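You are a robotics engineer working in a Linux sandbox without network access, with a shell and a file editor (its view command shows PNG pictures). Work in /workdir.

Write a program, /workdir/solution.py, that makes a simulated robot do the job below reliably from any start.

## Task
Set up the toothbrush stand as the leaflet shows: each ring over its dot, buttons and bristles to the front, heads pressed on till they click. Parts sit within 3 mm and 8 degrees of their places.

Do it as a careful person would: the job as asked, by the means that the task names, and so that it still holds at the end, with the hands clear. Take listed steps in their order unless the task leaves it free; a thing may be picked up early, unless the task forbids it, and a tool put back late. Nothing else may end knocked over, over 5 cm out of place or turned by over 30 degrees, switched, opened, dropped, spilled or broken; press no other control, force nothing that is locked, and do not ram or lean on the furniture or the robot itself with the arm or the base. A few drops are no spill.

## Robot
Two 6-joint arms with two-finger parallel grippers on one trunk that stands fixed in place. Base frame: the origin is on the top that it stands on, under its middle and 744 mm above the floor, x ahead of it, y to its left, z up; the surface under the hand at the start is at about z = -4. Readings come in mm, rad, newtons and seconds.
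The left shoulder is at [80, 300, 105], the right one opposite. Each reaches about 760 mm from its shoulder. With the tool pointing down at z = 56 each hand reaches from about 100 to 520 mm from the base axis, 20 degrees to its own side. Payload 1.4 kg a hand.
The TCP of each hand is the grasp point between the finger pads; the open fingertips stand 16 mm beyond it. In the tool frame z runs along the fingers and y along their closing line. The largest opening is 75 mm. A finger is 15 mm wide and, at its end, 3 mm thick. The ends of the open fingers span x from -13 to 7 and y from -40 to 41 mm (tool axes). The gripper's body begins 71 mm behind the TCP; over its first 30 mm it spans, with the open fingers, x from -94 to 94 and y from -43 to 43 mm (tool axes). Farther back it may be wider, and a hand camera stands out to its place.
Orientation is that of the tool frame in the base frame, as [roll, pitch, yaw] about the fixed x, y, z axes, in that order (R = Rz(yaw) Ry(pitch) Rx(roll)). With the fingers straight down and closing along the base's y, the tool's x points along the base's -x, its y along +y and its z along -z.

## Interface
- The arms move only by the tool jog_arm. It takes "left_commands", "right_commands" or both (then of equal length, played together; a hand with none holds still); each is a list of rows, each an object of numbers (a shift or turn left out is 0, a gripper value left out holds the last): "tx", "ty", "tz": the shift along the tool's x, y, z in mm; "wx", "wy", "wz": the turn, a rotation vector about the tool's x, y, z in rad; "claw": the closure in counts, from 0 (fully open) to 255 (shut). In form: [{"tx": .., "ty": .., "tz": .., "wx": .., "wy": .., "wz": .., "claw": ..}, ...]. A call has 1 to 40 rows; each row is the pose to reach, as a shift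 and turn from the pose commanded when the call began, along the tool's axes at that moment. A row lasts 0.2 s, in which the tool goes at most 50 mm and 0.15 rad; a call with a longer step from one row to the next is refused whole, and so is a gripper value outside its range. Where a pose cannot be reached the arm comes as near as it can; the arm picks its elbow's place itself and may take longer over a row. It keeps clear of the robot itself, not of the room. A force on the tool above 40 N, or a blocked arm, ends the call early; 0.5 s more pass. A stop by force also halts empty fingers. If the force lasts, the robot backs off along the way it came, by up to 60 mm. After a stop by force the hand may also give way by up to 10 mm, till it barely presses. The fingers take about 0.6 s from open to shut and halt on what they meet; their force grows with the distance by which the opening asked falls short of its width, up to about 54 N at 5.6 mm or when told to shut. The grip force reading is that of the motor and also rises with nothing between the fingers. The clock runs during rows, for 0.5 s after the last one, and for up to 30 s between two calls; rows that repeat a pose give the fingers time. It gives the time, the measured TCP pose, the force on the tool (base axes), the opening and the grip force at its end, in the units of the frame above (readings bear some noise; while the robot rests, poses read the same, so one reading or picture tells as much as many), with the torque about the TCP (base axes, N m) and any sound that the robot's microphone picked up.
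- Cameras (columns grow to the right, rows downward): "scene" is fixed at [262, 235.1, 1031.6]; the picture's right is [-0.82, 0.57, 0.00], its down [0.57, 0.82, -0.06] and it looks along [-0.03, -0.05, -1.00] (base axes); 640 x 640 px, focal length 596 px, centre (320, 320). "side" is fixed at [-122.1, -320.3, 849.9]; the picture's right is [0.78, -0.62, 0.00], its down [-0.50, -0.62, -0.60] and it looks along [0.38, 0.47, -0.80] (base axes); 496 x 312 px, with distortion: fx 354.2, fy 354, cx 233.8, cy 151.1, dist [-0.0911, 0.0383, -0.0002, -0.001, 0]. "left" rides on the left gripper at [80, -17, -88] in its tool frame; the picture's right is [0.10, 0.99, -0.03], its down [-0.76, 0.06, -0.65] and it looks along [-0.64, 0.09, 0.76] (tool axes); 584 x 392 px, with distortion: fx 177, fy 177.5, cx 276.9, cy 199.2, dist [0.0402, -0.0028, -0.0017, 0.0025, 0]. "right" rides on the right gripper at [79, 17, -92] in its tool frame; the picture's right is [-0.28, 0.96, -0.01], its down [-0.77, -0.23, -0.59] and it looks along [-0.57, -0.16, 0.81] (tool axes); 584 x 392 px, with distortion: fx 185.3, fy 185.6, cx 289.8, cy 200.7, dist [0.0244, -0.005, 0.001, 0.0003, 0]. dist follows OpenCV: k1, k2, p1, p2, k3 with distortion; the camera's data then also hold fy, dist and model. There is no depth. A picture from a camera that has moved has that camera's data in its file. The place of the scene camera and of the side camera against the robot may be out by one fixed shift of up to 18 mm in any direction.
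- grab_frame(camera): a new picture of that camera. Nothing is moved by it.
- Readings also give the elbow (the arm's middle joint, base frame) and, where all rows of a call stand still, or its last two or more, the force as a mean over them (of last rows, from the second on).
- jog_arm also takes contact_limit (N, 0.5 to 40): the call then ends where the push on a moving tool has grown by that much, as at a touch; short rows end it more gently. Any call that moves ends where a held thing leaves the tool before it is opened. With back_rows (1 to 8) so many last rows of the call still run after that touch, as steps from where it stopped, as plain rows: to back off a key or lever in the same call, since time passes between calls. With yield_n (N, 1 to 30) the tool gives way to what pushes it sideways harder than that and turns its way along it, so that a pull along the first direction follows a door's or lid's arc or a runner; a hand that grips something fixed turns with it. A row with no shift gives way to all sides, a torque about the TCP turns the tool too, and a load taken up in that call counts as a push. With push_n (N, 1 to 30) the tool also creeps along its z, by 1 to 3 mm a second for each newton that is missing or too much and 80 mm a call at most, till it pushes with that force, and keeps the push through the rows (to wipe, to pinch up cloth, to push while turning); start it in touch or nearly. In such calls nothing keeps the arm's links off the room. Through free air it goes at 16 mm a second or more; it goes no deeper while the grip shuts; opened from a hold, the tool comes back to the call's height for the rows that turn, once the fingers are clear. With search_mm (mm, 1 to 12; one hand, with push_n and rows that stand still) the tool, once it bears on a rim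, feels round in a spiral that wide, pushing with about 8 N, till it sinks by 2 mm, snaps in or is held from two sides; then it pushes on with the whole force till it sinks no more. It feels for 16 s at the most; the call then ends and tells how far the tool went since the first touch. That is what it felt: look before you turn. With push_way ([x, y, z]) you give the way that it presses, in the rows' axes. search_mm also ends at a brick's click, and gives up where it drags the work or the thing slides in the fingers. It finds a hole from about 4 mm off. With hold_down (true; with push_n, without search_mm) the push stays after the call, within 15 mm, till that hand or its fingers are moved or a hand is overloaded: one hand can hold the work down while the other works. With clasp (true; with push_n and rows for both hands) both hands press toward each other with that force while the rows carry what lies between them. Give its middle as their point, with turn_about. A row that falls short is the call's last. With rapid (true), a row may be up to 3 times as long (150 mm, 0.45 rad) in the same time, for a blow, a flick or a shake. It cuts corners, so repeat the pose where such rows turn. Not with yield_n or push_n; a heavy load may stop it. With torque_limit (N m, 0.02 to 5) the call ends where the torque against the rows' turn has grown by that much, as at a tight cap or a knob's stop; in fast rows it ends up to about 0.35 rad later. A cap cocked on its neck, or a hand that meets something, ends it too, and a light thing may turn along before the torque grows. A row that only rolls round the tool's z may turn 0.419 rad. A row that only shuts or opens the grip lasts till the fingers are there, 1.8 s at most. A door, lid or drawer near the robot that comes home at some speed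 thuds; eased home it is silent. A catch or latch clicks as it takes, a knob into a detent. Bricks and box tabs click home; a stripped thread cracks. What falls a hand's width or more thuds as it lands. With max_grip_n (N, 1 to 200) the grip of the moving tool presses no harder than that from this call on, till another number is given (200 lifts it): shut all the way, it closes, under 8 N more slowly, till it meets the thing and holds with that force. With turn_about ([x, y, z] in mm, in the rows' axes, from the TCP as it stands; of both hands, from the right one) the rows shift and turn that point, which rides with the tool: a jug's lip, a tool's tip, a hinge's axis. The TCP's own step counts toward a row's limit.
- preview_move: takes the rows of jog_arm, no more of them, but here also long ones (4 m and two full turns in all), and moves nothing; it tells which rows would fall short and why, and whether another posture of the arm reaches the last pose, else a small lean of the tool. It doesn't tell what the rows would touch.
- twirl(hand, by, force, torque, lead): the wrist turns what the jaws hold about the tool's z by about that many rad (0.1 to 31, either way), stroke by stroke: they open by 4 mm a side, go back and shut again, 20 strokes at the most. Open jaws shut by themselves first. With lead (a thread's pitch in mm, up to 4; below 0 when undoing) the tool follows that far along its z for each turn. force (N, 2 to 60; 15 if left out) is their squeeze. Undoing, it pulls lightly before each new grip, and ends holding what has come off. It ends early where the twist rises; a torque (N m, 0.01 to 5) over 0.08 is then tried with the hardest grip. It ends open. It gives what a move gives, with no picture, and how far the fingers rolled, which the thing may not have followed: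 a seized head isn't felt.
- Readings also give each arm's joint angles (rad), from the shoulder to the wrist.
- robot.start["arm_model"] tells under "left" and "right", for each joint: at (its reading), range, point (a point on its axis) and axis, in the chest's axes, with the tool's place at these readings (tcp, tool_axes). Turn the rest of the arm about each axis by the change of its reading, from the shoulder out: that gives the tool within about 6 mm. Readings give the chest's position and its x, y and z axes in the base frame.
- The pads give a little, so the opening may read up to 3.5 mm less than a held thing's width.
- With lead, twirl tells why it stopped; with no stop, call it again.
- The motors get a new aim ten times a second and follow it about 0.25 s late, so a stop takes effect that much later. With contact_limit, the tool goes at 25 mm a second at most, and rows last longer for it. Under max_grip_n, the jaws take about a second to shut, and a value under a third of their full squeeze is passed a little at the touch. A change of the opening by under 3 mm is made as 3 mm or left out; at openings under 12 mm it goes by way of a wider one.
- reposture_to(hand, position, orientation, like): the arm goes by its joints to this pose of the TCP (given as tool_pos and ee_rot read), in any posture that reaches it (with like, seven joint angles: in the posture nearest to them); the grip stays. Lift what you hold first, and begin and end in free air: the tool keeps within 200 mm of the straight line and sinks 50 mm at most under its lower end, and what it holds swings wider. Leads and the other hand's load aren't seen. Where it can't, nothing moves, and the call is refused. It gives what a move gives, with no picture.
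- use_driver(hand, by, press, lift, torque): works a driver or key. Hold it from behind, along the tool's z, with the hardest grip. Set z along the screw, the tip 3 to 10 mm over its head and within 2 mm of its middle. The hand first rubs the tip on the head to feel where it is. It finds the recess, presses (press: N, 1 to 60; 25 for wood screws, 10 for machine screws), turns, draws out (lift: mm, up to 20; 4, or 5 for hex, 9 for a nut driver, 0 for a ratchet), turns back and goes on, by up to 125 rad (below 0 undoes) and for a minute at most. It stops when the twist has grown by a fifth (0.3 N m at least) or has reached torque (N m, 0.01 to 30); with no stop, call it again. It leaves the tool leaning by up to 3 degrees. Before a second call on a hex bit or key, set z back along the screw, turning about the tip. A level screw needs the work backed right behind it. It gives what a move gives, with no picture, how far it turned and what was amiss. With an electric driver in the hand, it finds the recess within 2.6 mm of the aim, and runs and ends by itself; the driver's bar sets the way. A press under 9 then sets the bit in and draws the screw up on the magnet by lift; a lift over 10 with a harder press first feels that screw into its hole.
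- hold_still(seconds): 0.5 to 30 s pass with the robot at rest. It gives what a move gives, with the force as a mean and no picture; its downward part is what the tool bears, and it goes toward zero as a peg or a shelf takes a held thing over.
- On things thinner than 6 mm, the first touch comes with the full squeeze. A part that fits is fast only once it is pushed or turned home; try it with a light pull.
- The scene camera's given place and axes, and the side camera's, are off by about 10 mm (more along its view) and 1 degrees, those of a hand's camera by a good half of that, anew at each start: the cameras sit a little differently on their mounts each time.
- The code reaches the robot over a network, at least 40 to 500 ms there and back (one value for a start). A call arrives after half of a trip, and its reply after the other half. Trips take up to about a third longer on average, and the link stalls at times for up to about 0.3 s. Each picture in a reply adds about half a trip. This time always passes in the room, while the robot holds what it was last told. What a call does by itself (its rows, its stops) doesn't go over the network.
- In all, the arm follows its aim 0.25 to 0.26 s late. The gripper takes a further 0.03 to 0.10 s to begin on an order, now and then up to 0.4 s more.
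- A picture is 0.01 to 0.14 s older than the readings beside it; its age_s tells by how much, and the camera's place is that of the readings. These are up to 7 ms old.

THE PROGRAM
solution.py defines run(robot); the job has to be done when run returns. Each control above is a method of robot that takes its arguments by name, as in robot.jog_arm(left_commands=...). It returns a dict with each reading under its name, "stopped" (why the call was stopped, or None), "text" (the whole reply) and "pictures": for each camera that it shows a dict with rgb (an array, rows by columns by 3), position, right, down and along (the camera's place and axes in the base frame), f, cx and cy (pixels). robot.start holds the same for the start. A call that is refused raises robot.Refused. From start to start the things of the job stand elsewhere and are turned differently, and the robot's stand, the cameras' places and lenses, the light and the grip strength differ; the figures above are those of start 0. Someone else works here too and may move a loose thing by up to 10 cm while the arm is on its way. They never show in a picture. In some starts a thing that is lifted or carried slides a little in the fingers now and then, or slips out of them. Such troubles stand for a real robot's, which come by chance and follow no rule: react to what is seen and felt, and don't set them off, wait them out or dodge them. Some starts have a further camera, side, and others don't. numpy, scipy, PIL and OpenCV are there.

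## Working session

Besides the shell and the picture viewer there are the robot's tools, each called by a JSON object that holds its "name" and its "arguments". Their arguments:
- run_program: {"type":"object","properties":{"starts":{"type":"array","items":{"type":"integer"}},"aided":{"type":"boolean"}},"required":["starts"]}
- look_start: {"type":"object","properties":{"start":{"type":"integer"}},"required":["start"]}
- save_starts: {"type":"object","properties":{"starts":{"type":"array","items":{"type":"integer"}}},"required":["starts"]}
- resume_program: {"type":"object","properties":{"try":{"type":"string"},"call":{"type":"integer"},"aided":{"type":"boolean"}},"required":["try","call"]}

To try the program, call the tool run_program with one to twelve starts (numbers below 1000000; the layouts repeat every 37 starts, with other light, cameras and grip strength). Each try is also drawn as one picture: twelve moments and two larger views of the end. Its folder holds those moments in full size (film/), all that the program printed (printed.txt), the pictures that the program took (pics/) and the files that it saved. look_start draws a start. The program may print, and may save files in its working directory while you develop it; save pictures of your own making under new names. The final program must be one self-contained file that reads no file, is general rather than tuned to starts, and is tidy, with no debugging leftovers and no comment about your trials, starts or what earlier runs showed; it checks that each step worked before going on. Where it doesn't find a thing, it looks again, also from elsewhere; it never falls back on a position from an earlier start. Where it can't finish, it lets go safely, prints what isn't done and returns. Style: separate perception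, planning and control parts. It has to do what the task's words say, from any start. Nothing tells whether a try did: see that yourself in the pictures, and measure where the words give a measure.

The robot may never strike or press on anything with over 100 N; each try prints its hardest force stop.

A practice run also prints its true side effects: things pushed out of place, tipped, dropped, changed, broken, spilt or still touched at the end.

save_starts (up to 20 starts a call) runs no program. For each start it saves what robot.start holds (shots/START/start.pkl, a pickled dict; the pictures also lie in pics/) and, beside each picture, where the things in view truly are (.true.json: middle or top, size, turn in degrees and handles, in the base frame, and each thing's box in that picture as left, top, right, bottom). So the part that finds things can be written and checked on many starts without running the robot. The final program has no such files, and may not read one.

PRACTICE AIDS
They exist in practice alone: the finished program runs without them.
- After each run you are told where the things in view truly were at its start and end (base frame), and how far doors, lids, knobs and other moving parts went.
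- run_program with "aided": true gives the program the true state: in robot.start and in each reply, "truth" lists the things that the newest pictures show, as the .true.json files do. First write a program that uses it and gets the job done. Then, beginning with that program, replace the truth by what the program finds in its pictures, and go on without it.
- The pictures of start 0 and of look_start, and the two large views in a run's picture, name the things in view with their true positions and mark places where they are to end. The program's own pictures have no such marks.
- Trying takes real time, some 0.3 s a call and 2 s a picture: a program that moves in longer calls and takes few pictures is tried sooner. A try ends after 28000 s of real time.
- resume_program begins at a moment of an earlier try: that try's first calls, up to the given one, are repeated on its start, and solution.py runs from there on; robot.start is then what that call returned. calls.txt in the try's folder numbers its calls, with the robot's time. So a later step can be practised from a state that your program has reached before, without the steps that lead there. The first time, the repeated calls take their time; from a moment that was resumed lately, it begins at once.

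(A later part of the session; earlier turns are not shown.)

```bash
cd /workdir && wc -l src/*.py && cat src/00_base.py src/05_things.py
```

```text
   206 src/00_base.py
   150 src/05_things.py
    87 src/10_robot_shape.py
   271 src/20_camera.py
    77 src/21_colour.py
    88 src/22_edges.py
   284 src/24_find.py
   115 src/26_scene.py
   170 src/30_plan.py
   201 src/32_grips.py
   218 src/50_arm.py
   128 src/60_scout.py
   122 src/70_job.py
  2117 total
"""Sets up the toothbrush stand: handles, rings, heads, covers and cups, in the leaflet's order.

Lengths are in mm and angles in rad. A pose is a 4x4 matrix in the base frame.
"""
import copy
import functools
import itertools
import re
from dataclasses import dataclass, replace

import cv2
import numpy as np
from scipy import ndimage, stats
from scipy.linalg import block_diag
from scipy.sparse import coo_matrix
from scipy.sparse.csgraph import connected_components, dijkstra
from scipy.spatial import ConvexHull
from scipy.spatial.transform import Rotation

HANDS = ("left", "right")
UP = np.array([0.0, 0.0, 1.0])
CHANCE = np.random.default_rng(0)


class Trouble(Exception):
    """A step did not work out."""


# ======================================================================================
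# Geometry
# ======================================================================================

def axis_turn(axis, angle):
    """Rotation matrices about a coordinate axis; the angle may be an array."""
    angle = np.asarray(angle, float)
    i, j = (axis + 1) % 3, (axis + 2) % 3
    out = np.zeros(angle.shape + (3, 3))
    out[..., axis, axis] = 1
    out[..., i, i] = out[..., j, j] = np.cos(angle)
    out[..., j, i] = np.sin(angle)
    out[..., i, j] = -np.sin(angle)
    return out


def rot_x(angle):
    return axis_turn(0, angle)


def rot_y(angle):
    return axis_turn(1, angle)


def rot_z(angle):
    return axis_turn(2, angle)


def rot_exp(vector):
    return Rotation.from_rotvec(np.array(vector, float)).as_matrix()


def rot_log(matrix):
    return Rotation.from_matrix(matrix).as_rotvec()


def make_pose(rotation=np.eye(3), position=(0, 0, 0)):
    rotation, position = np.asarray(rotation), np.asarray(position, float)
    out = np.zeros(np.broadcast_shapes(rotation.shape[:-2], position.shape[:-1]) + (4, 4))
    out[..., :3, :3], out[..., :3, 3], out[..., 3, 3] = rotation, position, 1
    return out


def invert(pose):
    return np.linalg.inv(pose)


def apply(pose, points):
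    return np.asarray(points, float) @ pose[:3, :3].T + pose[:3, 3]


def apply_all(poses, points):
    """A cloud of points under each of several poses."""
    return np.float32(points) @ np.float32(poses[:, :3, :3]).swapaxes(1, 2) + np.float32(poses[:, None, :3, 3])


def unapply(pose, points):
    return (np.asarray(points, float) - pose[:3, 3]) @ pose[:3, :3]


def shifted(pose, shift):
    return make_pose(pose[..., :3, :3], pose[..., :3, 3] + shift)


def turned_about(point, vector):
    """The motion that turns by a rotation vector about a point."""
    rotation = rot_exp(vector)
    return make_pose(rotation, point - rotation @ point)


def blend(first, second, shares):
    """Poses on the straight way between two poses."""
    shares = np.asarray(shares, float)[:, None]
    turn = rot_log(first[:3, :3].T @ second[:3, :3])
    return make_pose(first[:3, :3] @ rot_exp(shares * turn),
                     first[:3, 3] + shares * (second[:3, 3] - first[:3, 3]))


def norm(vectors):
    return np.linalg.norm(vectors, axis=-1)


def unit(vectors):
    return vectors / np.maximum(norm(vectors), 1e-9)[..., None]


def wrap(angle):
    return (angle + np.pi) % (2 * np.pi) - np.pi


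def heading(vector):
    return np.arctan2(vector[..., 1], vector[..., 0])


def swing(source, target):
    """The shortest rotation vector that takes one direction to another."""
    cross = np.cross(source, target)
    return unit(cross) * np.arctan2(norm(cross), np.dot(source, target))


def circle(radius, height, angles):
    return np.stack(np.broadcast_arrays(radius * np.cos(angles), radius * np.sin(angles), height), -1)


def around(count):
    return (np.arange(count) + 0.5) * 2 * np.pi / count


class Kinematics:
    """One arm as its motors see it: base yaw, three pitch joints, wrist yaw and roll."""

    LINK_MASSES = (1.5, 1.0, 0.5, 1.0)

    def __init__(self, start, hand):
        model = start["arm_model"][hand]
        chest = np.array(start["chest position"])
        points, at = np.array(model["point"]) + chest, model["at"]
        forearm = points[4] - points[3]
        side_axis = np.array(model["axis"][5])
        wrist = points[5] + side_axis * ((points[6] - points[5]) @ side_axis)
        self.base = np.array([points[0, 0], points[0, 1], points[1, 2]])
        self.lengths = (norm((points[1] - points[0])[:2]), norm(points[3] - points[1]),
                        norm(forearm), norm(wrist - points[4]))
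        self.bend = at[1] + at[3] - np.arctan2(norm(forearm[:2]), forearm[2])
        self.tip = np.array(model["tool_axes"]) @ (np.array(model["tcp"]) + chest - wrist)
        ranges = np.array(model["range"])
        self.limits = np.array([sorted(ranges[0] * np.sign(model["axis"][0][2])), ranges[1],
                                np.minimum(ranges[3], 2.92), ranges[4], ranges[5] - np.pi / 2, ranges[6]])

    def frames(self, q):
        """A point on each joint's axis, the axes and the tool's pose."""
        q = np.moveaxis(np.asarray(q, float), -1, 0)
        yaw = rot_z(q[0])
        shoulder = self.base + yaw[..., 0] * self.lengths[0]
        elbow = shoulder + (yaw @ rot_y(q[1]))[..., 2] * self.lengths[1]
        knuckle = elbow + (yaw @ rot_y(q[1] + q[2] - self.bend))[..., 2] * self.lengths[2]
        pitch = yaw @ rot_y(q[1] + q[2] + q[3])
        wrist = knuckle + pitch[..., 2] * self.lengths[3]
        tool = pitch @ rot_x(q[4]) @ rot_z(q[5])
        points = np.stack([np.broadcast_to(self.base, wrist.shape), shoulder, elbow, knuckle, wrist, wrist], -2)
        axes = np.stack([yaw[..., 2], yaw[..., 1], yaw[..., 1], yaw[..., 1], pitch[..., 0], tool[..., 2]], -2)
        return points, axes, make_pose(tool, wrist + tool @ self.tip)

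    def pose(self, q):
        return self.frames(q)[2]

    def solve(self, pose):
        """Joint angles for tool poses; NaN where they are out of reach."""
        offset, upper, fore, link = self.lengths
        wrist = pose[..., :3, 3] - pose[..., :3, :3] @ self.tip - self.base
        yaw = heading(wrist)
        local = rot_z(-yaw) @ pose[..., :3, :3]
        side = -np.arcsin(np.clip(local[..., 1, 2], -1, 1))
        pitch = np.arctan2(local[..., 0, 2], local[..., 2, 2]) % (2 * np.pi)
        roll = heading((rot_x(-side) @ rot_y(-pitch) @ local)[..., 0])
        out = norm(wrist[..., :2]) - offset - link * np.sin(pitch)
        up = wrist[..., 2] - link * np.cos(pitch)
        cosine = (out ** 2 + up ** 2 - upper ** 2 - fore ** 2) / (2 * upper * fore)
        fold = np.arccos(np.where(abs(cosine) < 1, cosine, np.nan))
        lift = np.arctan2(out, up) - np.arctan2(fore * np.sin(fold), upper + fore * cosine)
        return np.stack([yaw, lift, fold + self.bend, pitch - lift - fold - self.bend, side, roll], -1)

    def slack(self, q):
        """How far postures are from a joint limit, from full stretch, and from the wrist being over the foot."""
        room = np.minimum(q - self.limits[:, 0], self.limits[:, 1] - q).min(-1)
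        out = self.lengths[0] + np.sin(np.cumsum(q[..., 1:4], -1) - [0, self.bend, 0]) @ self.lengths[1:]
        return np.nan_to_num(np.min([room, q[..., 2] - self.bend - 0.25, (out - 35) / 200], 0), nan=-1.0)

    def gravity(self, q):
        """Rough torques of the arm's own weight on its joints, in N m."""
        points, axes, tool = self.frames(q)
        centres = [(points[1] + points[2]) / 2, (points[2] + points[3]) / 2,
                   (points[3] + 3 * points[4]) / 4, points[4] + tool[:3, :3] @ [6, 0, 52]]
        torques = np.zeros(6)
        for last, mass, centre in zip((2, 3, 4, 6), self.LINK_MASSES, centres):
            moments = np.cross(centre - points[:last], -9.81e-3 * mass * UP)
            torques[:last] += (axes[:last] * moments).sum(1)
        return torques


# ======================================================================================
# The things of the job, at their nominal size
# ======================================================================================

class Shape:
    """A rigid thing, as creases that can show as edges and as a stack of thin discs.

    A crease is a point, a tangent and the normals of the two faces that meet there.
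    A disc is a centre, an axis, a radius, the slope of its rim and half its thickness.
    """

    def __init__(self, scale):
        self.scale = scale
        self.creases = np.zeros((0, 4, 3))
        self.marks = np.zeros((0, 4, 3))
        self.discs = np.zeros((0, 9))

    def middle(self):
        return UP * self.creases[:, 0, 2].max() / 2

    def add_wall(self, profile, centres, angles, pose=np.eye(4)):
        """Adds the creases of a profile of (radius, height) that is swept around some centres."""
        profile = self.scale * np.array(profile, float)
        steps = np.diff(np.vstack([profile[0] * [0, 1], profile, profile[-1] * [0, 1]]), axis=0)
        normals = unit(steps[:, ::-1] * [1, -1])
        for corner, below, above in zip(profile, normals, normals[1:]):
            rows = np.stack([self.scale * centres + circle(*corner, angles), circle(1, 0, angles + np.pi / 2),
                             circle(*below, angles), circle(*above, angles)], 1) @ pose[:3, :3].T
            rows[:, 0] += pose[:3, 3]
            self.creases = np.vstack([self.creases, rows])

    def add_round(self, profile, rotation=np.eye(3), position=(0, 0, 0)):
        pose = make_pose(rotation, self.scale * np.array(position))
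        self.add_wall(profile, 0, around(int(10 + 2 * max(radius for radius, _ in profile))), pose)
        for low, high in itertools.pairwise(self.scale * np.array(profile, float)):
            count = int(np.ceil((high[1] - low[1]) / 2.5))
            for share in (np.arange(count) + 0.5) / max(count, 1):
                radius, height = low + share * (high - low)
                disc = np.r_[apply(pose, height * UP), pose[:3, 2], radius, np.divide(*(high - low)),
                             (high[1] - low[1]) / count / 2]
                self.discs = np.vstack([self.discs, disc])

    def add_mark(self, points, tangents, normals):
        """Adds the border of a painted patch."""
        rows = np.stack(np.broadcast_arrays(self.scale * points, tangents, 0 * points, normals), 1)
        self.marks = np.vstack([self.marks, rows])

    def outline(self, eye, marks=True):
        """Points of the edges that an eye can see, each with the direction out of the thing."""
        creases = np.vstack([self.creases, self.marks]) if marks else self.creases
        sight = eye - creases[:, 0]
        first, second = ((creases[:, 2:] * sight[:, None]).sum(2) > 0.02 * norm(sight)[:, None]).T
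        outward = unit(np.cross(creases[:, 1], sight)) * np.where(second, 1, -1)[:, None]
        points, directions = [creases[first != second, 0]], [outward[first != second]]
        centres, axes, radii, slopes, _ = np.hsplit(self.discs, [3, 6, 7, 8])
        rise = ((eye - centres) * axes).sum(1, keepdims=True)
        level = eye - centres - rise * axes
        cosine = (radii + slopes * rise) / np.maximum(norm(level), 1e-6)[:, None]
        grazed = abs(cosine[:, 0]) < 1
        for side in (-1, 1):
            radial = cosine * unit(level) + side * np.sqrt(abs(1 - cosine ** 2)) * np.cross(axes, unit(level))
            points.append((centres + radii * radial)[grazed])
            directions.append(unit(radial - slopes * axes)[grazed])
        points, directions = np.vstack(points), np.vstack(directions)
        seen = ~self.hides(eye, points + 0.6 * directions, 0.0, behind=not marks)
        return points[seen], directions[seen]

    def hides(self, eye, points, margin, behind=False):
        """Which lines of sight pass through the thing, before their points or also behind them."""
        centres, axes, (radii, slopes, halves) = self.discs[:, :3] - eye, self.discs[:, 3:6], self.discs[:, 6:].T
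        rays = unit(points - eye)
        climb, height, ahead = rays @ axes.T + 1e-9, (centres * axes).sum(1), rays @ centres.T
        nearest = (ahead - climb * height) / np.maximum(1 - climb ** 2, 1e-9)
        nearest = np.clip(nearest, height / climb - halves / abs(climb), height / climb + halves / abs(climb))
        radial = nearest ** 2 - 2 * nearest * ahead + (centres ** 2).sum(1) - (nearest * climb - height) ** 2
        inside = radial < (radii + slopes * (nearest * climb - height) + margin) ** 2
        return (inside & (nearest > 0) & (behind | (nearest < norm(points - eye)[:, None]))).any(1)

    def rims(self, count=12):
        """Points around each disc."""
        centres, axes, radii = self.discs[:, None, :3], self.discs[:, None, 3:6], self.discs[:, None, 6:7]
        sideways, angles = np.array([0.0, 1.0, 0.0]), around(count)[:, None]
        return centres + radii * (np.cos(angles) * sideways + np.sin(angles) * np.cross(axes, sideways))


@dataclass(frozen=True)
class Kind:
    """A sort of part. Its frame has its origin under its foot, z up and x to its front."""
    name: str
    profile: tuple
    plainest: float
    keyed: bool = False
    reversible: bool = False
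    taper: float = 0.0

    @property
    def radius(self):
        return max(radius for radius, _ in self.profile)


HANDLE = Kind("handle", ((12.0, 0), (13.6, 2), (13.6, 98), (11.0, 125), (4.3, 125), (4.3, 142), (1.3, 147),
                         (1.3, 153.5)), 110, keyed=True)
RING = Kind("ring", ((9.3, 0), (10.4, 1.2), (10.4, 7.8), (9.3, 9)), 8, reversible=True)
HEAD = Kind("head", ((7.7, 0), (7.4, 22), (3.5, 47), (3.3, 62)), 66, keyed=True)
COVER = Kind("cover", ((11.6, 0), (11.6, 26.8), (11.0, 27.8)), 26)
CUP = Kind("cup", ((21.6, 0), (27.1, 77.5)), 60, taper=0.071)
BRUSH, BRUSH_HEIGHT = ((5.0, -4), (6.3, -3), (6.3, 2.1), (5.6, 2.1), (5.6, 8.8)), 67.5
CIRCLE_MARKS = {RING: ((5.1, 9, 1), (5.1, 0, -1)), COVER: ((11.5, 27.3, 1), (11.5, 27.3, -1)), CUP: ((24.9, 77.5, 1),)}
PANEL_HEIGHTS, PANEL_ANGLE = (36, 103), 0.645

PLATE, PLATE_CORNER, PLATE_TOP = ((28, 0), (28, 15), (26, 18)), (22, 134), 18
DOTS, DOT_RADIUS = np.array([(30, 56 * k, PLATE_TOP) for k in (-1, 0, 1)]), 10.3
SOCKETS, SOCKET_SIZE = np.array([(-11.4, 56 * k, PLATE_TOP) for k in (-1, 0, 1)]), (18.5, 22)
CUP_SEATS, CUP_SEAT_SIZE = np.array([(0, 126 * k, PLATE_TOP) for k in (-1, 1)]), (27.5, 8)


@functools.cache
def part_shape(kind, scale):
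    shape = Shape(scale)
    shape.add_round(kind.profile)
    if kind is HEAD:
        shape.add_round(BRUSH, rot_y(np.pi / 2), BRUSH_HEIGHT * UP)
    for radius, height, facing in CIRCLE_MARKS.get(kind, ()):
        angles = around(int(10 + 2 * radius))
        shape.add_mark(circle(radius, height, angles), circle(facing, 0, angles + np.pi / 2), facing * UP)
    if kind is HANDLE:
        arc = np.linspace(-0.8, 0.8, 7) * PANEL_ANGLE
        for side, height in zip((-1, 1), PANEL_HEIGHTS):
            shape.add_mark(circle(kind.radius, np.linspace(*PANEL_HEIGHTS, 24)[1:-1], side * PANEL_ANGLE),
                           side * UP, circle(1, 0, side * PANEL_ANGLE))
            shape.add_mark(circle(kind.radius, height, arc), circle(-side, 0, arc + np.pi / 2), circle(1, 0, arc))
    return shape


@functools.cache
def stand_shape(scale):
    shape = Shape(scale)
    angles = around(32)
    signs = np.sign(circle(1, 0, angles))
    along = np.linspace(-0.97, 0.97, 40)
    centres = np.vstack([signs] + [np.c_[0 * along + side, along, 0 * along] for side in (1, -1)]
                        + [np.c_[along, 0 * along + side, 0 * along][::3] for side in (1, -1)])
    turns = np.r_[angles, np.repeat([0, np.pi], 40), np.repeat([np.pi / 2, -np.pi / 2], 14)]
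    shape.add_wall(PLATE, centres * np.r_[PLATE_CORNER, 0], turns)
    for dot in DOTS:
        shape.add_mark(dot + circle(DOT_RADIUS, 0, angles), circle(1, 0, angles + np.pi / 2), UP)
    return shape
```

```bash
cd /workdir && cat src/30_plan.py src/32_grips.py
```

```text
# ======================================================================================
# Planning: free room, paths and viewpoints
# ======================================================================================

READY, ASIDE = np.array([0, -0.6, 1.7, 1.3, 0, 0]), np.array([1.3, -0.6, 1.7, 1.3, 0, 0])
MIRRORS = {"left": np.ones(6), "right": np.array([-1, 1, 1, 1, -1, -1])}
TOUR = np.array([(0, -0.1, 1.4, 1.3, 0, 0), (-0.4, -0.5, 1.7, 1.4, 0, 0), (-1, -0.2, 1.6, 1.3, -0.4, 0.6),
                 (-0.9, -0.3, 1.9, 1.3, -1, 1.7), (-0.4, -0.2, 1.7, 1.3, -0.6, 1.3), (-0.2, -0.4, 1.7, 1.3, -0.3, 0.9),
                 (0, -0.1, 1.45, 1.3, 0.6, 1.1), (0.2, -0.7, 1.9, 1.3, 0.9, 0.1), (-0.9, 0, 1.35, 1.2, 0, 0),
                 (-0.6, 0.2, 1.2, 1.3, 0.3, -0.8), (-0.2, -0.1, 1.7, 1.4, 0.9, -0.8), (0, -0.5, 1.95, 1.3, 0.7, -1.5),
                 (0.2, -0.2, 1.8, 1.3, 0.8, -1.8), (0.2, -0.3, 1.7, 1.3, 0.3, -0.9)])
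SIDE_TOUR = np.array([(1.1, -0.6, 2.05, 1.3, 1, -1.7), (0.7, -0.1, 1.6, 1.3, 0.5, -0.8),
                      (1.5, -0.1, 1.7, 1.3, 0.7, -1.3), (1.2, -0.4, 1.7, 1.3, 0.2, -1)])


class Terrain:
    """The heights of all that stands around, grown by several margins."""

    STEP, LOW, HIGH = 2.0, np.array([-400, -1050]), np.array([900, 1050])
    MARGINS = np.array([0, 2, 4, 6, 8, 12, 16, 22])
    TALL = 2000

    def __init__(self, scene):
        self.scene = scene
        site, ground = scene.site, level_grid(self.LOW, self.HIGH, self.STEP, 0)
        self.floor = np.float32(site.floor(ground))
        at_home = (abs(ground[..., 1]) < 440) & (ground[..., 0] < 440)
        self.fixed = np.float32(np.select([site.far_off(ground) & ~at_home & ~site.next_door(ground),
                                           ~site.in_work_area(ground)], [self.TALL, self.floor + 130], -self.TALL))
        robot = [(circle(radius, 0, around(16)), top) for radius, top in ((58, 50), (36, 105), (30, self.TALL))]
        for foot in ((60, 300, 0), (60, -300, 0)):
            robot += [(foot + circle(1, 0, around(4)) * [57, 150, 0], 5), (foot + circle(40, 0, around(16)), 120)]
        self.fixed = np.maximum(self.fixed, self.paint(robot + scene.clutter))
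        self.layers = None

    def paint(self, slabs):
        heights = np.full(self.floor.shape, -self.TALL, np.float32)
        for outline, top in sorted(slabs, key=lambda slab: slab[1]):
            cells = np.int32(16 * (outline[:, :2] - self.LOW) / self.STEP)[:, ::-1].copy()
            cv2.fillConvexPoly(heights, cv2.convexHull(cells), float(top), shift=4)
        return heights

    def with_things(self, parts, clouds=()):
        """The terrain with the stand, some parts and some convex clouds of points on it."""
        site = self.scene.site
        clouds = list(clouds) + [apply(site.pose, site.shape.creases[:, 0])]
        for spots, size in ((SOCKETS, SOCKET_SIZE), (CUP_SEATS, CUP_SEAT_SIZE)):
            clouds += list(apply(site.pose, site.scale * (spots[:, None] + circle(*size, around(16)))))
        for part in parts:
            clouds += list(apply(part.pose, part.shape.rims()))
        terrain = copy.copy(self)
        heights = np.maximum(self.fixed, self.paint([(cloud, cloud[:, 2].max() + 1) for cloud in clouds]))
        layers = []
        for margin in range(2, self.MARGINS[-1] + 1, 2):
            brush = cv2.MORPH_RECT if margin % 4 == 0 else cv2.MORPH_CROSS
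            heights = cv2.dilate(heights, cv2.getStructuringElement(brush, (3, 3)))
            if margin in self.MARGINS:
                layers.append(heights.ravel() + margin)
        terrain.layers = np.array(layers)
        return terrain

    def room(self, clouds):
        """For each cloud of points, the margin that it keeps from things and its height over the floor."""
        index = np.clip(np.rint((clouds[..., :2] - np.float32(self.LOW)) / self.STEP).astype(np.int32),
                        0, np.int32(self.floor.shape) - 1)
        cells, heights = index[..., 0] * self.floor.shape[1] + index[..., 1], clouds[..., 2]
        close = heights <= self.layers[-1][cells]
        passed = np.full(cells.shape, len(self.layers), np.int8)
        passed[close] = (heights[close] > self.layers[:, cells[close]]).sum(0)
        return self.MARGINS[passed.min(1)], (heights - self.floor.ravel()[cells]).min(1)


class Reach:
    """What one arm can do in a terrain, with a given opening and load. The load is a cloud in the tool's frame."""

    LEVERS = np.array([380, 330, 330, 220, 170, 100])
    BODY_GAP = 17.0

    def __init__(self, calibration, shape, terrain, opening, load=None):
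        self.calibration, self.kinematics = calibration, calibration.kinematics
        self.shape, self.terrain, self.opening, self.load = shape, terrain, opening, load

    def room(self, joints):
        """For each posture: the margin from things, the height over the floor and the spare gap to the robot itself."""
        margins, heights, gaps = np.zeros((3, len(joints)))
        for first in range(0, len(joints), 200):
            batch = slice(first, first + 200)
            tools = self.calibration.tool_at(joints[batch])
            hand, links = self.shape.skin(joints[batch], tools, self.opening)
            motor = self.calibration.motor_joints(joints[batch])
            gaps[batch] = self.shape.gap_to_body(motor, unapply(tools[0], hand[0, ::5])) - self.BODY_GAP
            load = [] if self.load is None else [apply_all(tools, self.load)]
            margins[batch], heights[batch] = self.terrain.room(np.concatenate([hand, links] + load, 1))
        return np.array([np.where(self.calibration.slack(joints) > 0, margins, -50), heights, gaps])

    def clearance(self, joints):
        return self.room(joints).min(0)

    def travel(self, first, second):
        return norm((first - second) * self.LEVERS)

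    def detours(self, joints):
        """Postures above a posture, with the hand tipped outward as its height needs."""
        tool, outward = self.calibration.tool_at(joints), circle(1, 0, joints[0])
        moves = list(itertools.product((40, 90, 150, 220), (0, 0.3, 0.6), (0, -70))) + [(20, 0, 50), (70, 0, 70)]
        poses = [shifted(turned_about(tool[:3, 3], tip * np.cross(outward, UP)) @ tool, rise * UP + out * outward)
                 for rise, tip, out in moves]
        return np.vstack([self.calibration.joints_for(np.array(poses)), np.r_[joints[0], READY[1:]]])

    def path(self, start, goal):
        """The shortest chain of postures that keeps well clear; near its ends it may be as close as they are."""
        if self.calibration.slack(goal) <= 0:
            raise Trouble("the goal is out of reach")
        scattered = CHANCE.uniform([0, -0.9, 0.8, 0.4, -0.8, -1.5], [1, 0.5, 2.2, 1.45, 0.8, 1.5], (30, 6))
        scattered[:, 0] = start[0] + scattered[:, 0] * (goal[0] - start[0])
        stops = np.vstack([self.detours(start), self.detours(goal), self.detours((start + goal) / 2), scattered])
        stops = stops[self.calibration.slack(stops) > 0.04]
        ends = np.array([start, goal])
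        least = self.room(ends) - [[3], [3], [1]]
        least[0] -= 10 * (least[0] <= -3)

        def is_clear(joints, gain):
            needed = (least[:, None] + gain * self.travel(joints[:, None], ends)).min(2)
            return (self.room(joints) >= np.minimum(needed, min(1, 5 * gain) * np.array([[22], [22], [10]]))).all(0)

        for gain in (0.2, 0.08, 0.03):
            nodes = np.vstack([ends, stops[is_clear(stops, gain)]])
            costs, checked = self.travel(nodes[:, None], nodes) + 40, set()
            for _ in range(250):
                parents = dijkstra(costs, indices=1, return_predecessors=True)[1]
                if parents[0] < 0:
                    break
                chain = [0]
                while chain[-1] != 1:
                    chain.append(parents[chain[-1]])
                for a, b in (pair for pair in itertools.pairwise(chain) if pair not in checked):
                    if not is_clear(np.linspace(nodes[a], nodes[b], int(costs[a, b] / 10)), gain).all():
                        costs[a, b] = costs[b, a] = np.inf
                        break
                    checked.add((a, b))
                else:
                    return nodes[chain[1:]]
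        raise Trouble("there is no clear way for the arm")

    def viewpoint(self, lens, here, target, size, liking, lowest):
        """The best posture from which the camera sees a ball around a target, with its cost.

        The liking gives costs for offsets from the target to the camera. The hand keeps above a lowest height.
        """
        count, pick = 5000, CHANCE.uniform
        rotations = (rot_z(heading(target - self.kinematics.base) + pick(-0.7, 0.7, count))
                     @ rot_y(np.pi - pick(-0.5, 1.3, count)) @ rot_x(pick(-0.9, 0.9, count)) @ rot_z(pick(-1.9, 1.9, count)))
        distances = np.exp(pick(np.log(65), np.log(420), count))
        spots = lens.eye + lens.rays(pick(0.12, 0.88, (count, 2)) * lens.size) * distances[:, None]
        ball = size * np.vstack([np.eye(3), -np.eye(3), np.zeros(3)])
        framed = lens.shows(lens.project(spots[:, None] + ball), 8).all(1)
        tools = make_pose(rotations, target - np.einsum("nij,nj->ni", rotations, spots))
        joints = self.calibration.joints_for(tools)
        offsets = (tools @ lens.pose)[:, :3, 3] - target
        off_centre = norm((lens.project(spots) - lens.centre) / lens.focal)
        costs = liking(offsets) + self.travel(joints, here) / 1500 + 0.25 * off_centre ** 2
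        order = np.flatnonzero(framed & (self.calibration.slack(joints) > 0.08) & (tools[:, 2, 3] > lowest + 10))
        order = order[np.argsort(costs[order])][:400]
        steps = np.linspace((1.5 * size + 10) / distances[order], 1, 40, axis=1)
        margins, heights, gaps = self.room(joints[order])
        in_sight = self.terrain.room(target + steps[..., None] * offsets[order, None])[0] > 0
        good = (margins >= 16) & (heights > lowest) & (gaps > 10) & in_sight
        return (costs[order[good][0]], joints[order[good][0]]) if good.any() else (np.inf, None)


# ======================================================================================
# Planning: grips, and the places of the parts
# ======================================================================================

@dataclass(frozen=True)
class Handling:
    """How a kind of part is handled: the squeeze, the usual lean of the hand, and how deep it goes into its seat.

    Each hold is a height on the part's axis, and how far beyond the TCP that point lies.
    """
    squeeze: float
    lean: float
    plunge: float
    holds: tuple


HANDLINGS = {HANDLE: Handling(200, 0.4, 22, ((92, 6), (60, 8))),
             RING: Handling(15, 0.3, 29, ((4.5, 13.5),)),
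             HEAD: Handling(200, 0.3, 20, ((22, 7), (16, 11.5))),
             COVER: Handling(10, 0.4, 25, ((19, 9), (14, 12))),
             CUP: Handling(15, 0.3, 8, ((64, 0), (42, 8), (20, 10)))}
LEANS, BEARINGS = np.radians(np.arange(-180, 180, 6)), np.radians(np.arange(0, 360, 7.5))
SPUN = np.add.outer(*[np.arange(len(BEARINGS))] * 2) % len(BEARINGS)
HOVER, SNAP_TRAVEL = 13.0, 9.0


class Hold:
    """One way to hold a part: its width there, the opening to approach it with, and all grips.

    The grips are tool poses in the part's frame, by lean and bearing; the fingers close across its axis.
    """

    def __init__(self, part, height, depth, play):
        scale, (radii, heights) = part.shape.scale, np.transpose(part.kind.profile)
        self.width = 2 * scale * np.interp(height, heights, radii)
        self.opening = 2 * max(part.kind.radius * scale, 9.5) + play
        rotations = rot_z(BEARINGS) @ rot_y(np.pi - LEANS)[:, None]
        self.grips = make_pose(rotations, height * scale * UP - depth * rotations[..., 2])
        x, _, z = np.moveaxis(apply_all(invert(self.grips[:, 0]), part.shape.rims().reshape(-1, 3)), 2, 0)
        self.fits_hand = ~((z < -60) & ((x < 12) | (x > 55))).any(1, keepdims=True)


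@dataclass
class Transfer:
    """A plan to move a part: the hand, the tool's pose in the part's frame, and the pose that the part is left in."""
    cost: float
    hand: str
    hold: Hold
    grip: np.ndarray
    goal: np.ndarray
    to_seat: bool


class GripPlanner:
    """Plans how a part, held in one way, gets to its seat: at once, or by way of a rest on the floor."""

    def __init__(self, part, hold, reaches):
        self.part, self.hold, self.reaches = part, hold, reaches

    def grip_costs(self, hand, pose, rise, accepts=None):
        """How awkward each grip is with the part in a pose, and lifted from there; infinite where it cannot be done.

        Where there are few others, grips close to the robot's body count too, if the robot accepts them.
        """
        reach, tools = self.reaches[hand], pose @ self.hold.grips
        joints, lifted = (reach.calibration.joints_for(shifted(tools, height * UP)) for height in (0, rise))
        slack, slant = reach.calibration.slack(np.array([joints, lifted])).min(0), abs(tools[..., 2, 1])
        able = (slack > 0.05) & (tools[..., 2, 2] < 0.3) & (slant < 0.45) & self.hold.fits_hand
        able &= reach.travel(joints, lifted) < 40 + 4 * rise
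        joints, lifted = joints[able], lifted[able]
        margins, heights, gaps = reach.room(joints)
        costs = (np.where((margins > 0) & (heights > -0.8) & (gaps > -28), 12 / np.maximum(margins, 1) ** 1.5, np.inf)
                 + 0.4 * np.maximum(1.5 - heights, 0) + 0.07 * np.maximum(12 - gaps, 0) + 0.04 / slack[able]
                 + 3 * slant[able] + 0.4 * joints[:, 4] ** 4)
        tight = np.flatnonzero(np.isfinite(costs) & (gaps < 3))
        asked = 60 if accepts and np.isfinite(costs).sum() - len(tight) < 40 else 0
        for rank, k in enumerate(tight[np.argsort(costs[tight])]):
            if rank >= asked or not accepts(hand, [lifted[k], joints[k]]):
                costs[k] = np.inf
        out = np.full(able.shape, np.inf)
        out[able] = costs + (norm(pose[:2, 3] - reach.kinematics.base[:2]) / 530) ** 6
        return out

    def station(self, pose, rise, accepts=None):
        """Grip costs by hand, lean and bearing."""
        return np.array([self.grip_costs(hand, pose, rise, accepts) for hand in HANDS])

    @staticmethod
    def link(first, second):
        """The costs of going between two stations, by hand, lean, bearing and spin about the part's axis."""
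        return first[..., None] + second[..., SPUN]

    def best(self, costs, pose, to_seat):
        hand, lean, bearing, spin = np.unravel_index(costs.argmin(), costs.shape)
        return Transfer(costs.min(), HANDS[hand], self.hold, self.hold.grips[lean, bearing],
                        pose @ make_pose(rot_z(BEARINGS[spin])), to_seat)

    def plans(self, seat, rises, accepts):
        """Plans with ever more rests on the way. Of each, only the first transfer is given."""
        part, spins = self.part, abs(wrap(BEARINGS))
        facing = {HANDLE: 1.8 + 0.8 * spins, HEAD: np.inf}.get(part.kind, 0.0)
        facing = np.where(spins > 0.01, facing, 0)
        start = self.station(part.pose, rises[0], accepts)
        if not np.isfinite(start).any():
            return
        end = self.station(seat, rises[1]) + 0.8 * abs(LEANS - HANDLINGS[part.kind].lean)[:, None]
        if not (part.kind is HEAD and part.lying):
            yield self.best(self.link(start, end) + facing, seat, True)
        spots, uprights = self.free_spots(), []
        for turns in ([np.eye(3)], [lying_turn(part.kind, direction) for direction in around(6)]):
            plans = []
            for turn, spot in itertools.product(turns, spots):
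                pose = resting_pose(part, turn, spot)
                rest = self.station(pose, HOVER)
                onward = 3 + self.link(end, rest).min((0, 1, 2))
                onward = (onward[SPUN] + facing).min(1)
                for other, cost in uprights:
                    onward = np.minimum(onward, 3 + self.link(rest, other).min() + cost)
                if len(turns) == 1:
                    uprights.append((rest, onward.min()))
                plans.append(self.best(self.link(start, rest) + onward, pose, False))
            yield from sorted(plans, key=lambda plan: plan.cost)[:1]

    def free_spots(self):
        """A few spots of open floor that lie well for the arms."""
        terrain = self.reaches["left"].terrain
        site, size = terrain.scene.site, max(self.part.shape.middle[2], self.part.kind.radius) + 5
        spots = level_grid((140, -620), (470, 620), 15, 0).reshape(-1, 3)
        spots[:, 2], inside = site.floor(spots), site.inside_board(spots)
        spots = spots[(abs(inside) > size) & (inside > -130)]
        rings = [terrain.room(spots[:, None] + circle(radius, 3, around(24)))[0] >= 16
                 for radius in np.r_[0, size / 2, size + np.arange(0, 90, 15)]]
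        openness = np.logical_and.accumulate(rings).sum(0)
        ways = np.array([norm((spots - reach.kinematics.base)[:, :2]) for reach in self.reaches.values()])
        costs = np.where(openness >= 3, abs(ways - 310).min(0) / 30 + ways.max(0) / 150 - openness, np.inf)
        chosen = []
        while len(chosen) < 5 and np.isfinite(costs).any():
            chosen.append(spots[costs.argmin()])
            costs[norm(spots - chosen[-1]) < 90] = np.inf
        return chosen


def standoff(reach, tool):
    """A posture from which the open hand can slide to a tool pose along a straight line."""
    back = unit(tool[:3, 2] * [-1, -1, 0] + 0.01 * tool[:3, 0])
    outward = unit((tool[:3, 3] - reach.kinematics.base) * [1, 1, 0])
    best_cost, best = np.inf, None
    for direction in (-tool[:3, 2], UP, back + UP, back, UP + 0.5 * outward, UP + [0.6, 0, 0], 0.3 * UP + back,
                      UP - back, 0.3 * UP - back):
        distances = np.arange(0, 121, 6.0)
        joints = reach.calibration.joints_for(shifted(tool, distances[:, None] * unit(direction)))
        joints = joints[np.logical_and.accumulate(reach.calibration.slack(joints) > 0.005)]
        margins, heights, gaps = reach.room(joints)
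        for k in range(4, len(joints)):
            cost = (distances[k] / 60 + 16 / max(min(margins[k], heights[k], 16), 0.1) + 0.1 * max(-gaps[k], 0)
                    + 20 * (margins[:k] < min(margins[0], 4)).any() + max(min(gaps[0], 0) - gaps[:k + 1].min(), 0))
            if cost < best_cost - 0.1:
                best_cost, best = cost, joints[k]
    if best is None:
        raise Trouble("there is no room to draw the hand back")
    return best


@dataclass(eq=False)
class Place:
    """Where a part belongs: at a spot of the stand, or at a spot on the handle of the places below it."""
    kind: Kind
    colour: str
    side: str
    spot: np.ndarray
    below: tuple = ()
    part: Part = None
    done: bool = False
    tries: int = 0

    def __str__(self):
        return f"{self.colour} {self.kind.name} ({self.side})"

    def seat(self, site):
        origin = self.below[0].part.pose if self.below else site.pose
        return make_pose(site.pose[:3, :3], origin[:3, 3]) @ make_pose(position=site.scale * self.spot)


def leaflet_places(site, parts):
    """All places in the leaflet's order. Within a step, the one farthest from the loose parts comes first."""
    places = [Place(CUP, "mint", side, spot) for side, spot in zip(HANDS, CUP_SEATS)]
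    for side, socket, dot in zip(("left", "middle", "right"), SOCKETS, site.dot_colours):
        column = ()
        for kind, colour, spot in ((HANDLE, "white", socket), (RING, dot, (0, 0, 125)), (HEAD, "white", (0, 0, 134)),
                                   (COVER, "blue", (1.2, 0, 183))):
            column += (Place(kind, colour, side, np.array(spot), column),)
        places += column

    def rank(place):
        spot = site.spot((place.below + (place,))[0].spot)[:3, 3]
        way = sum(norm(part.middle - spot) for part in parts if part.kind is place.kind)
        return (HANDLE, RING, HEAD, COVER, CUP).index(place.kind), -way

    return sorted(places, key=rank)
```

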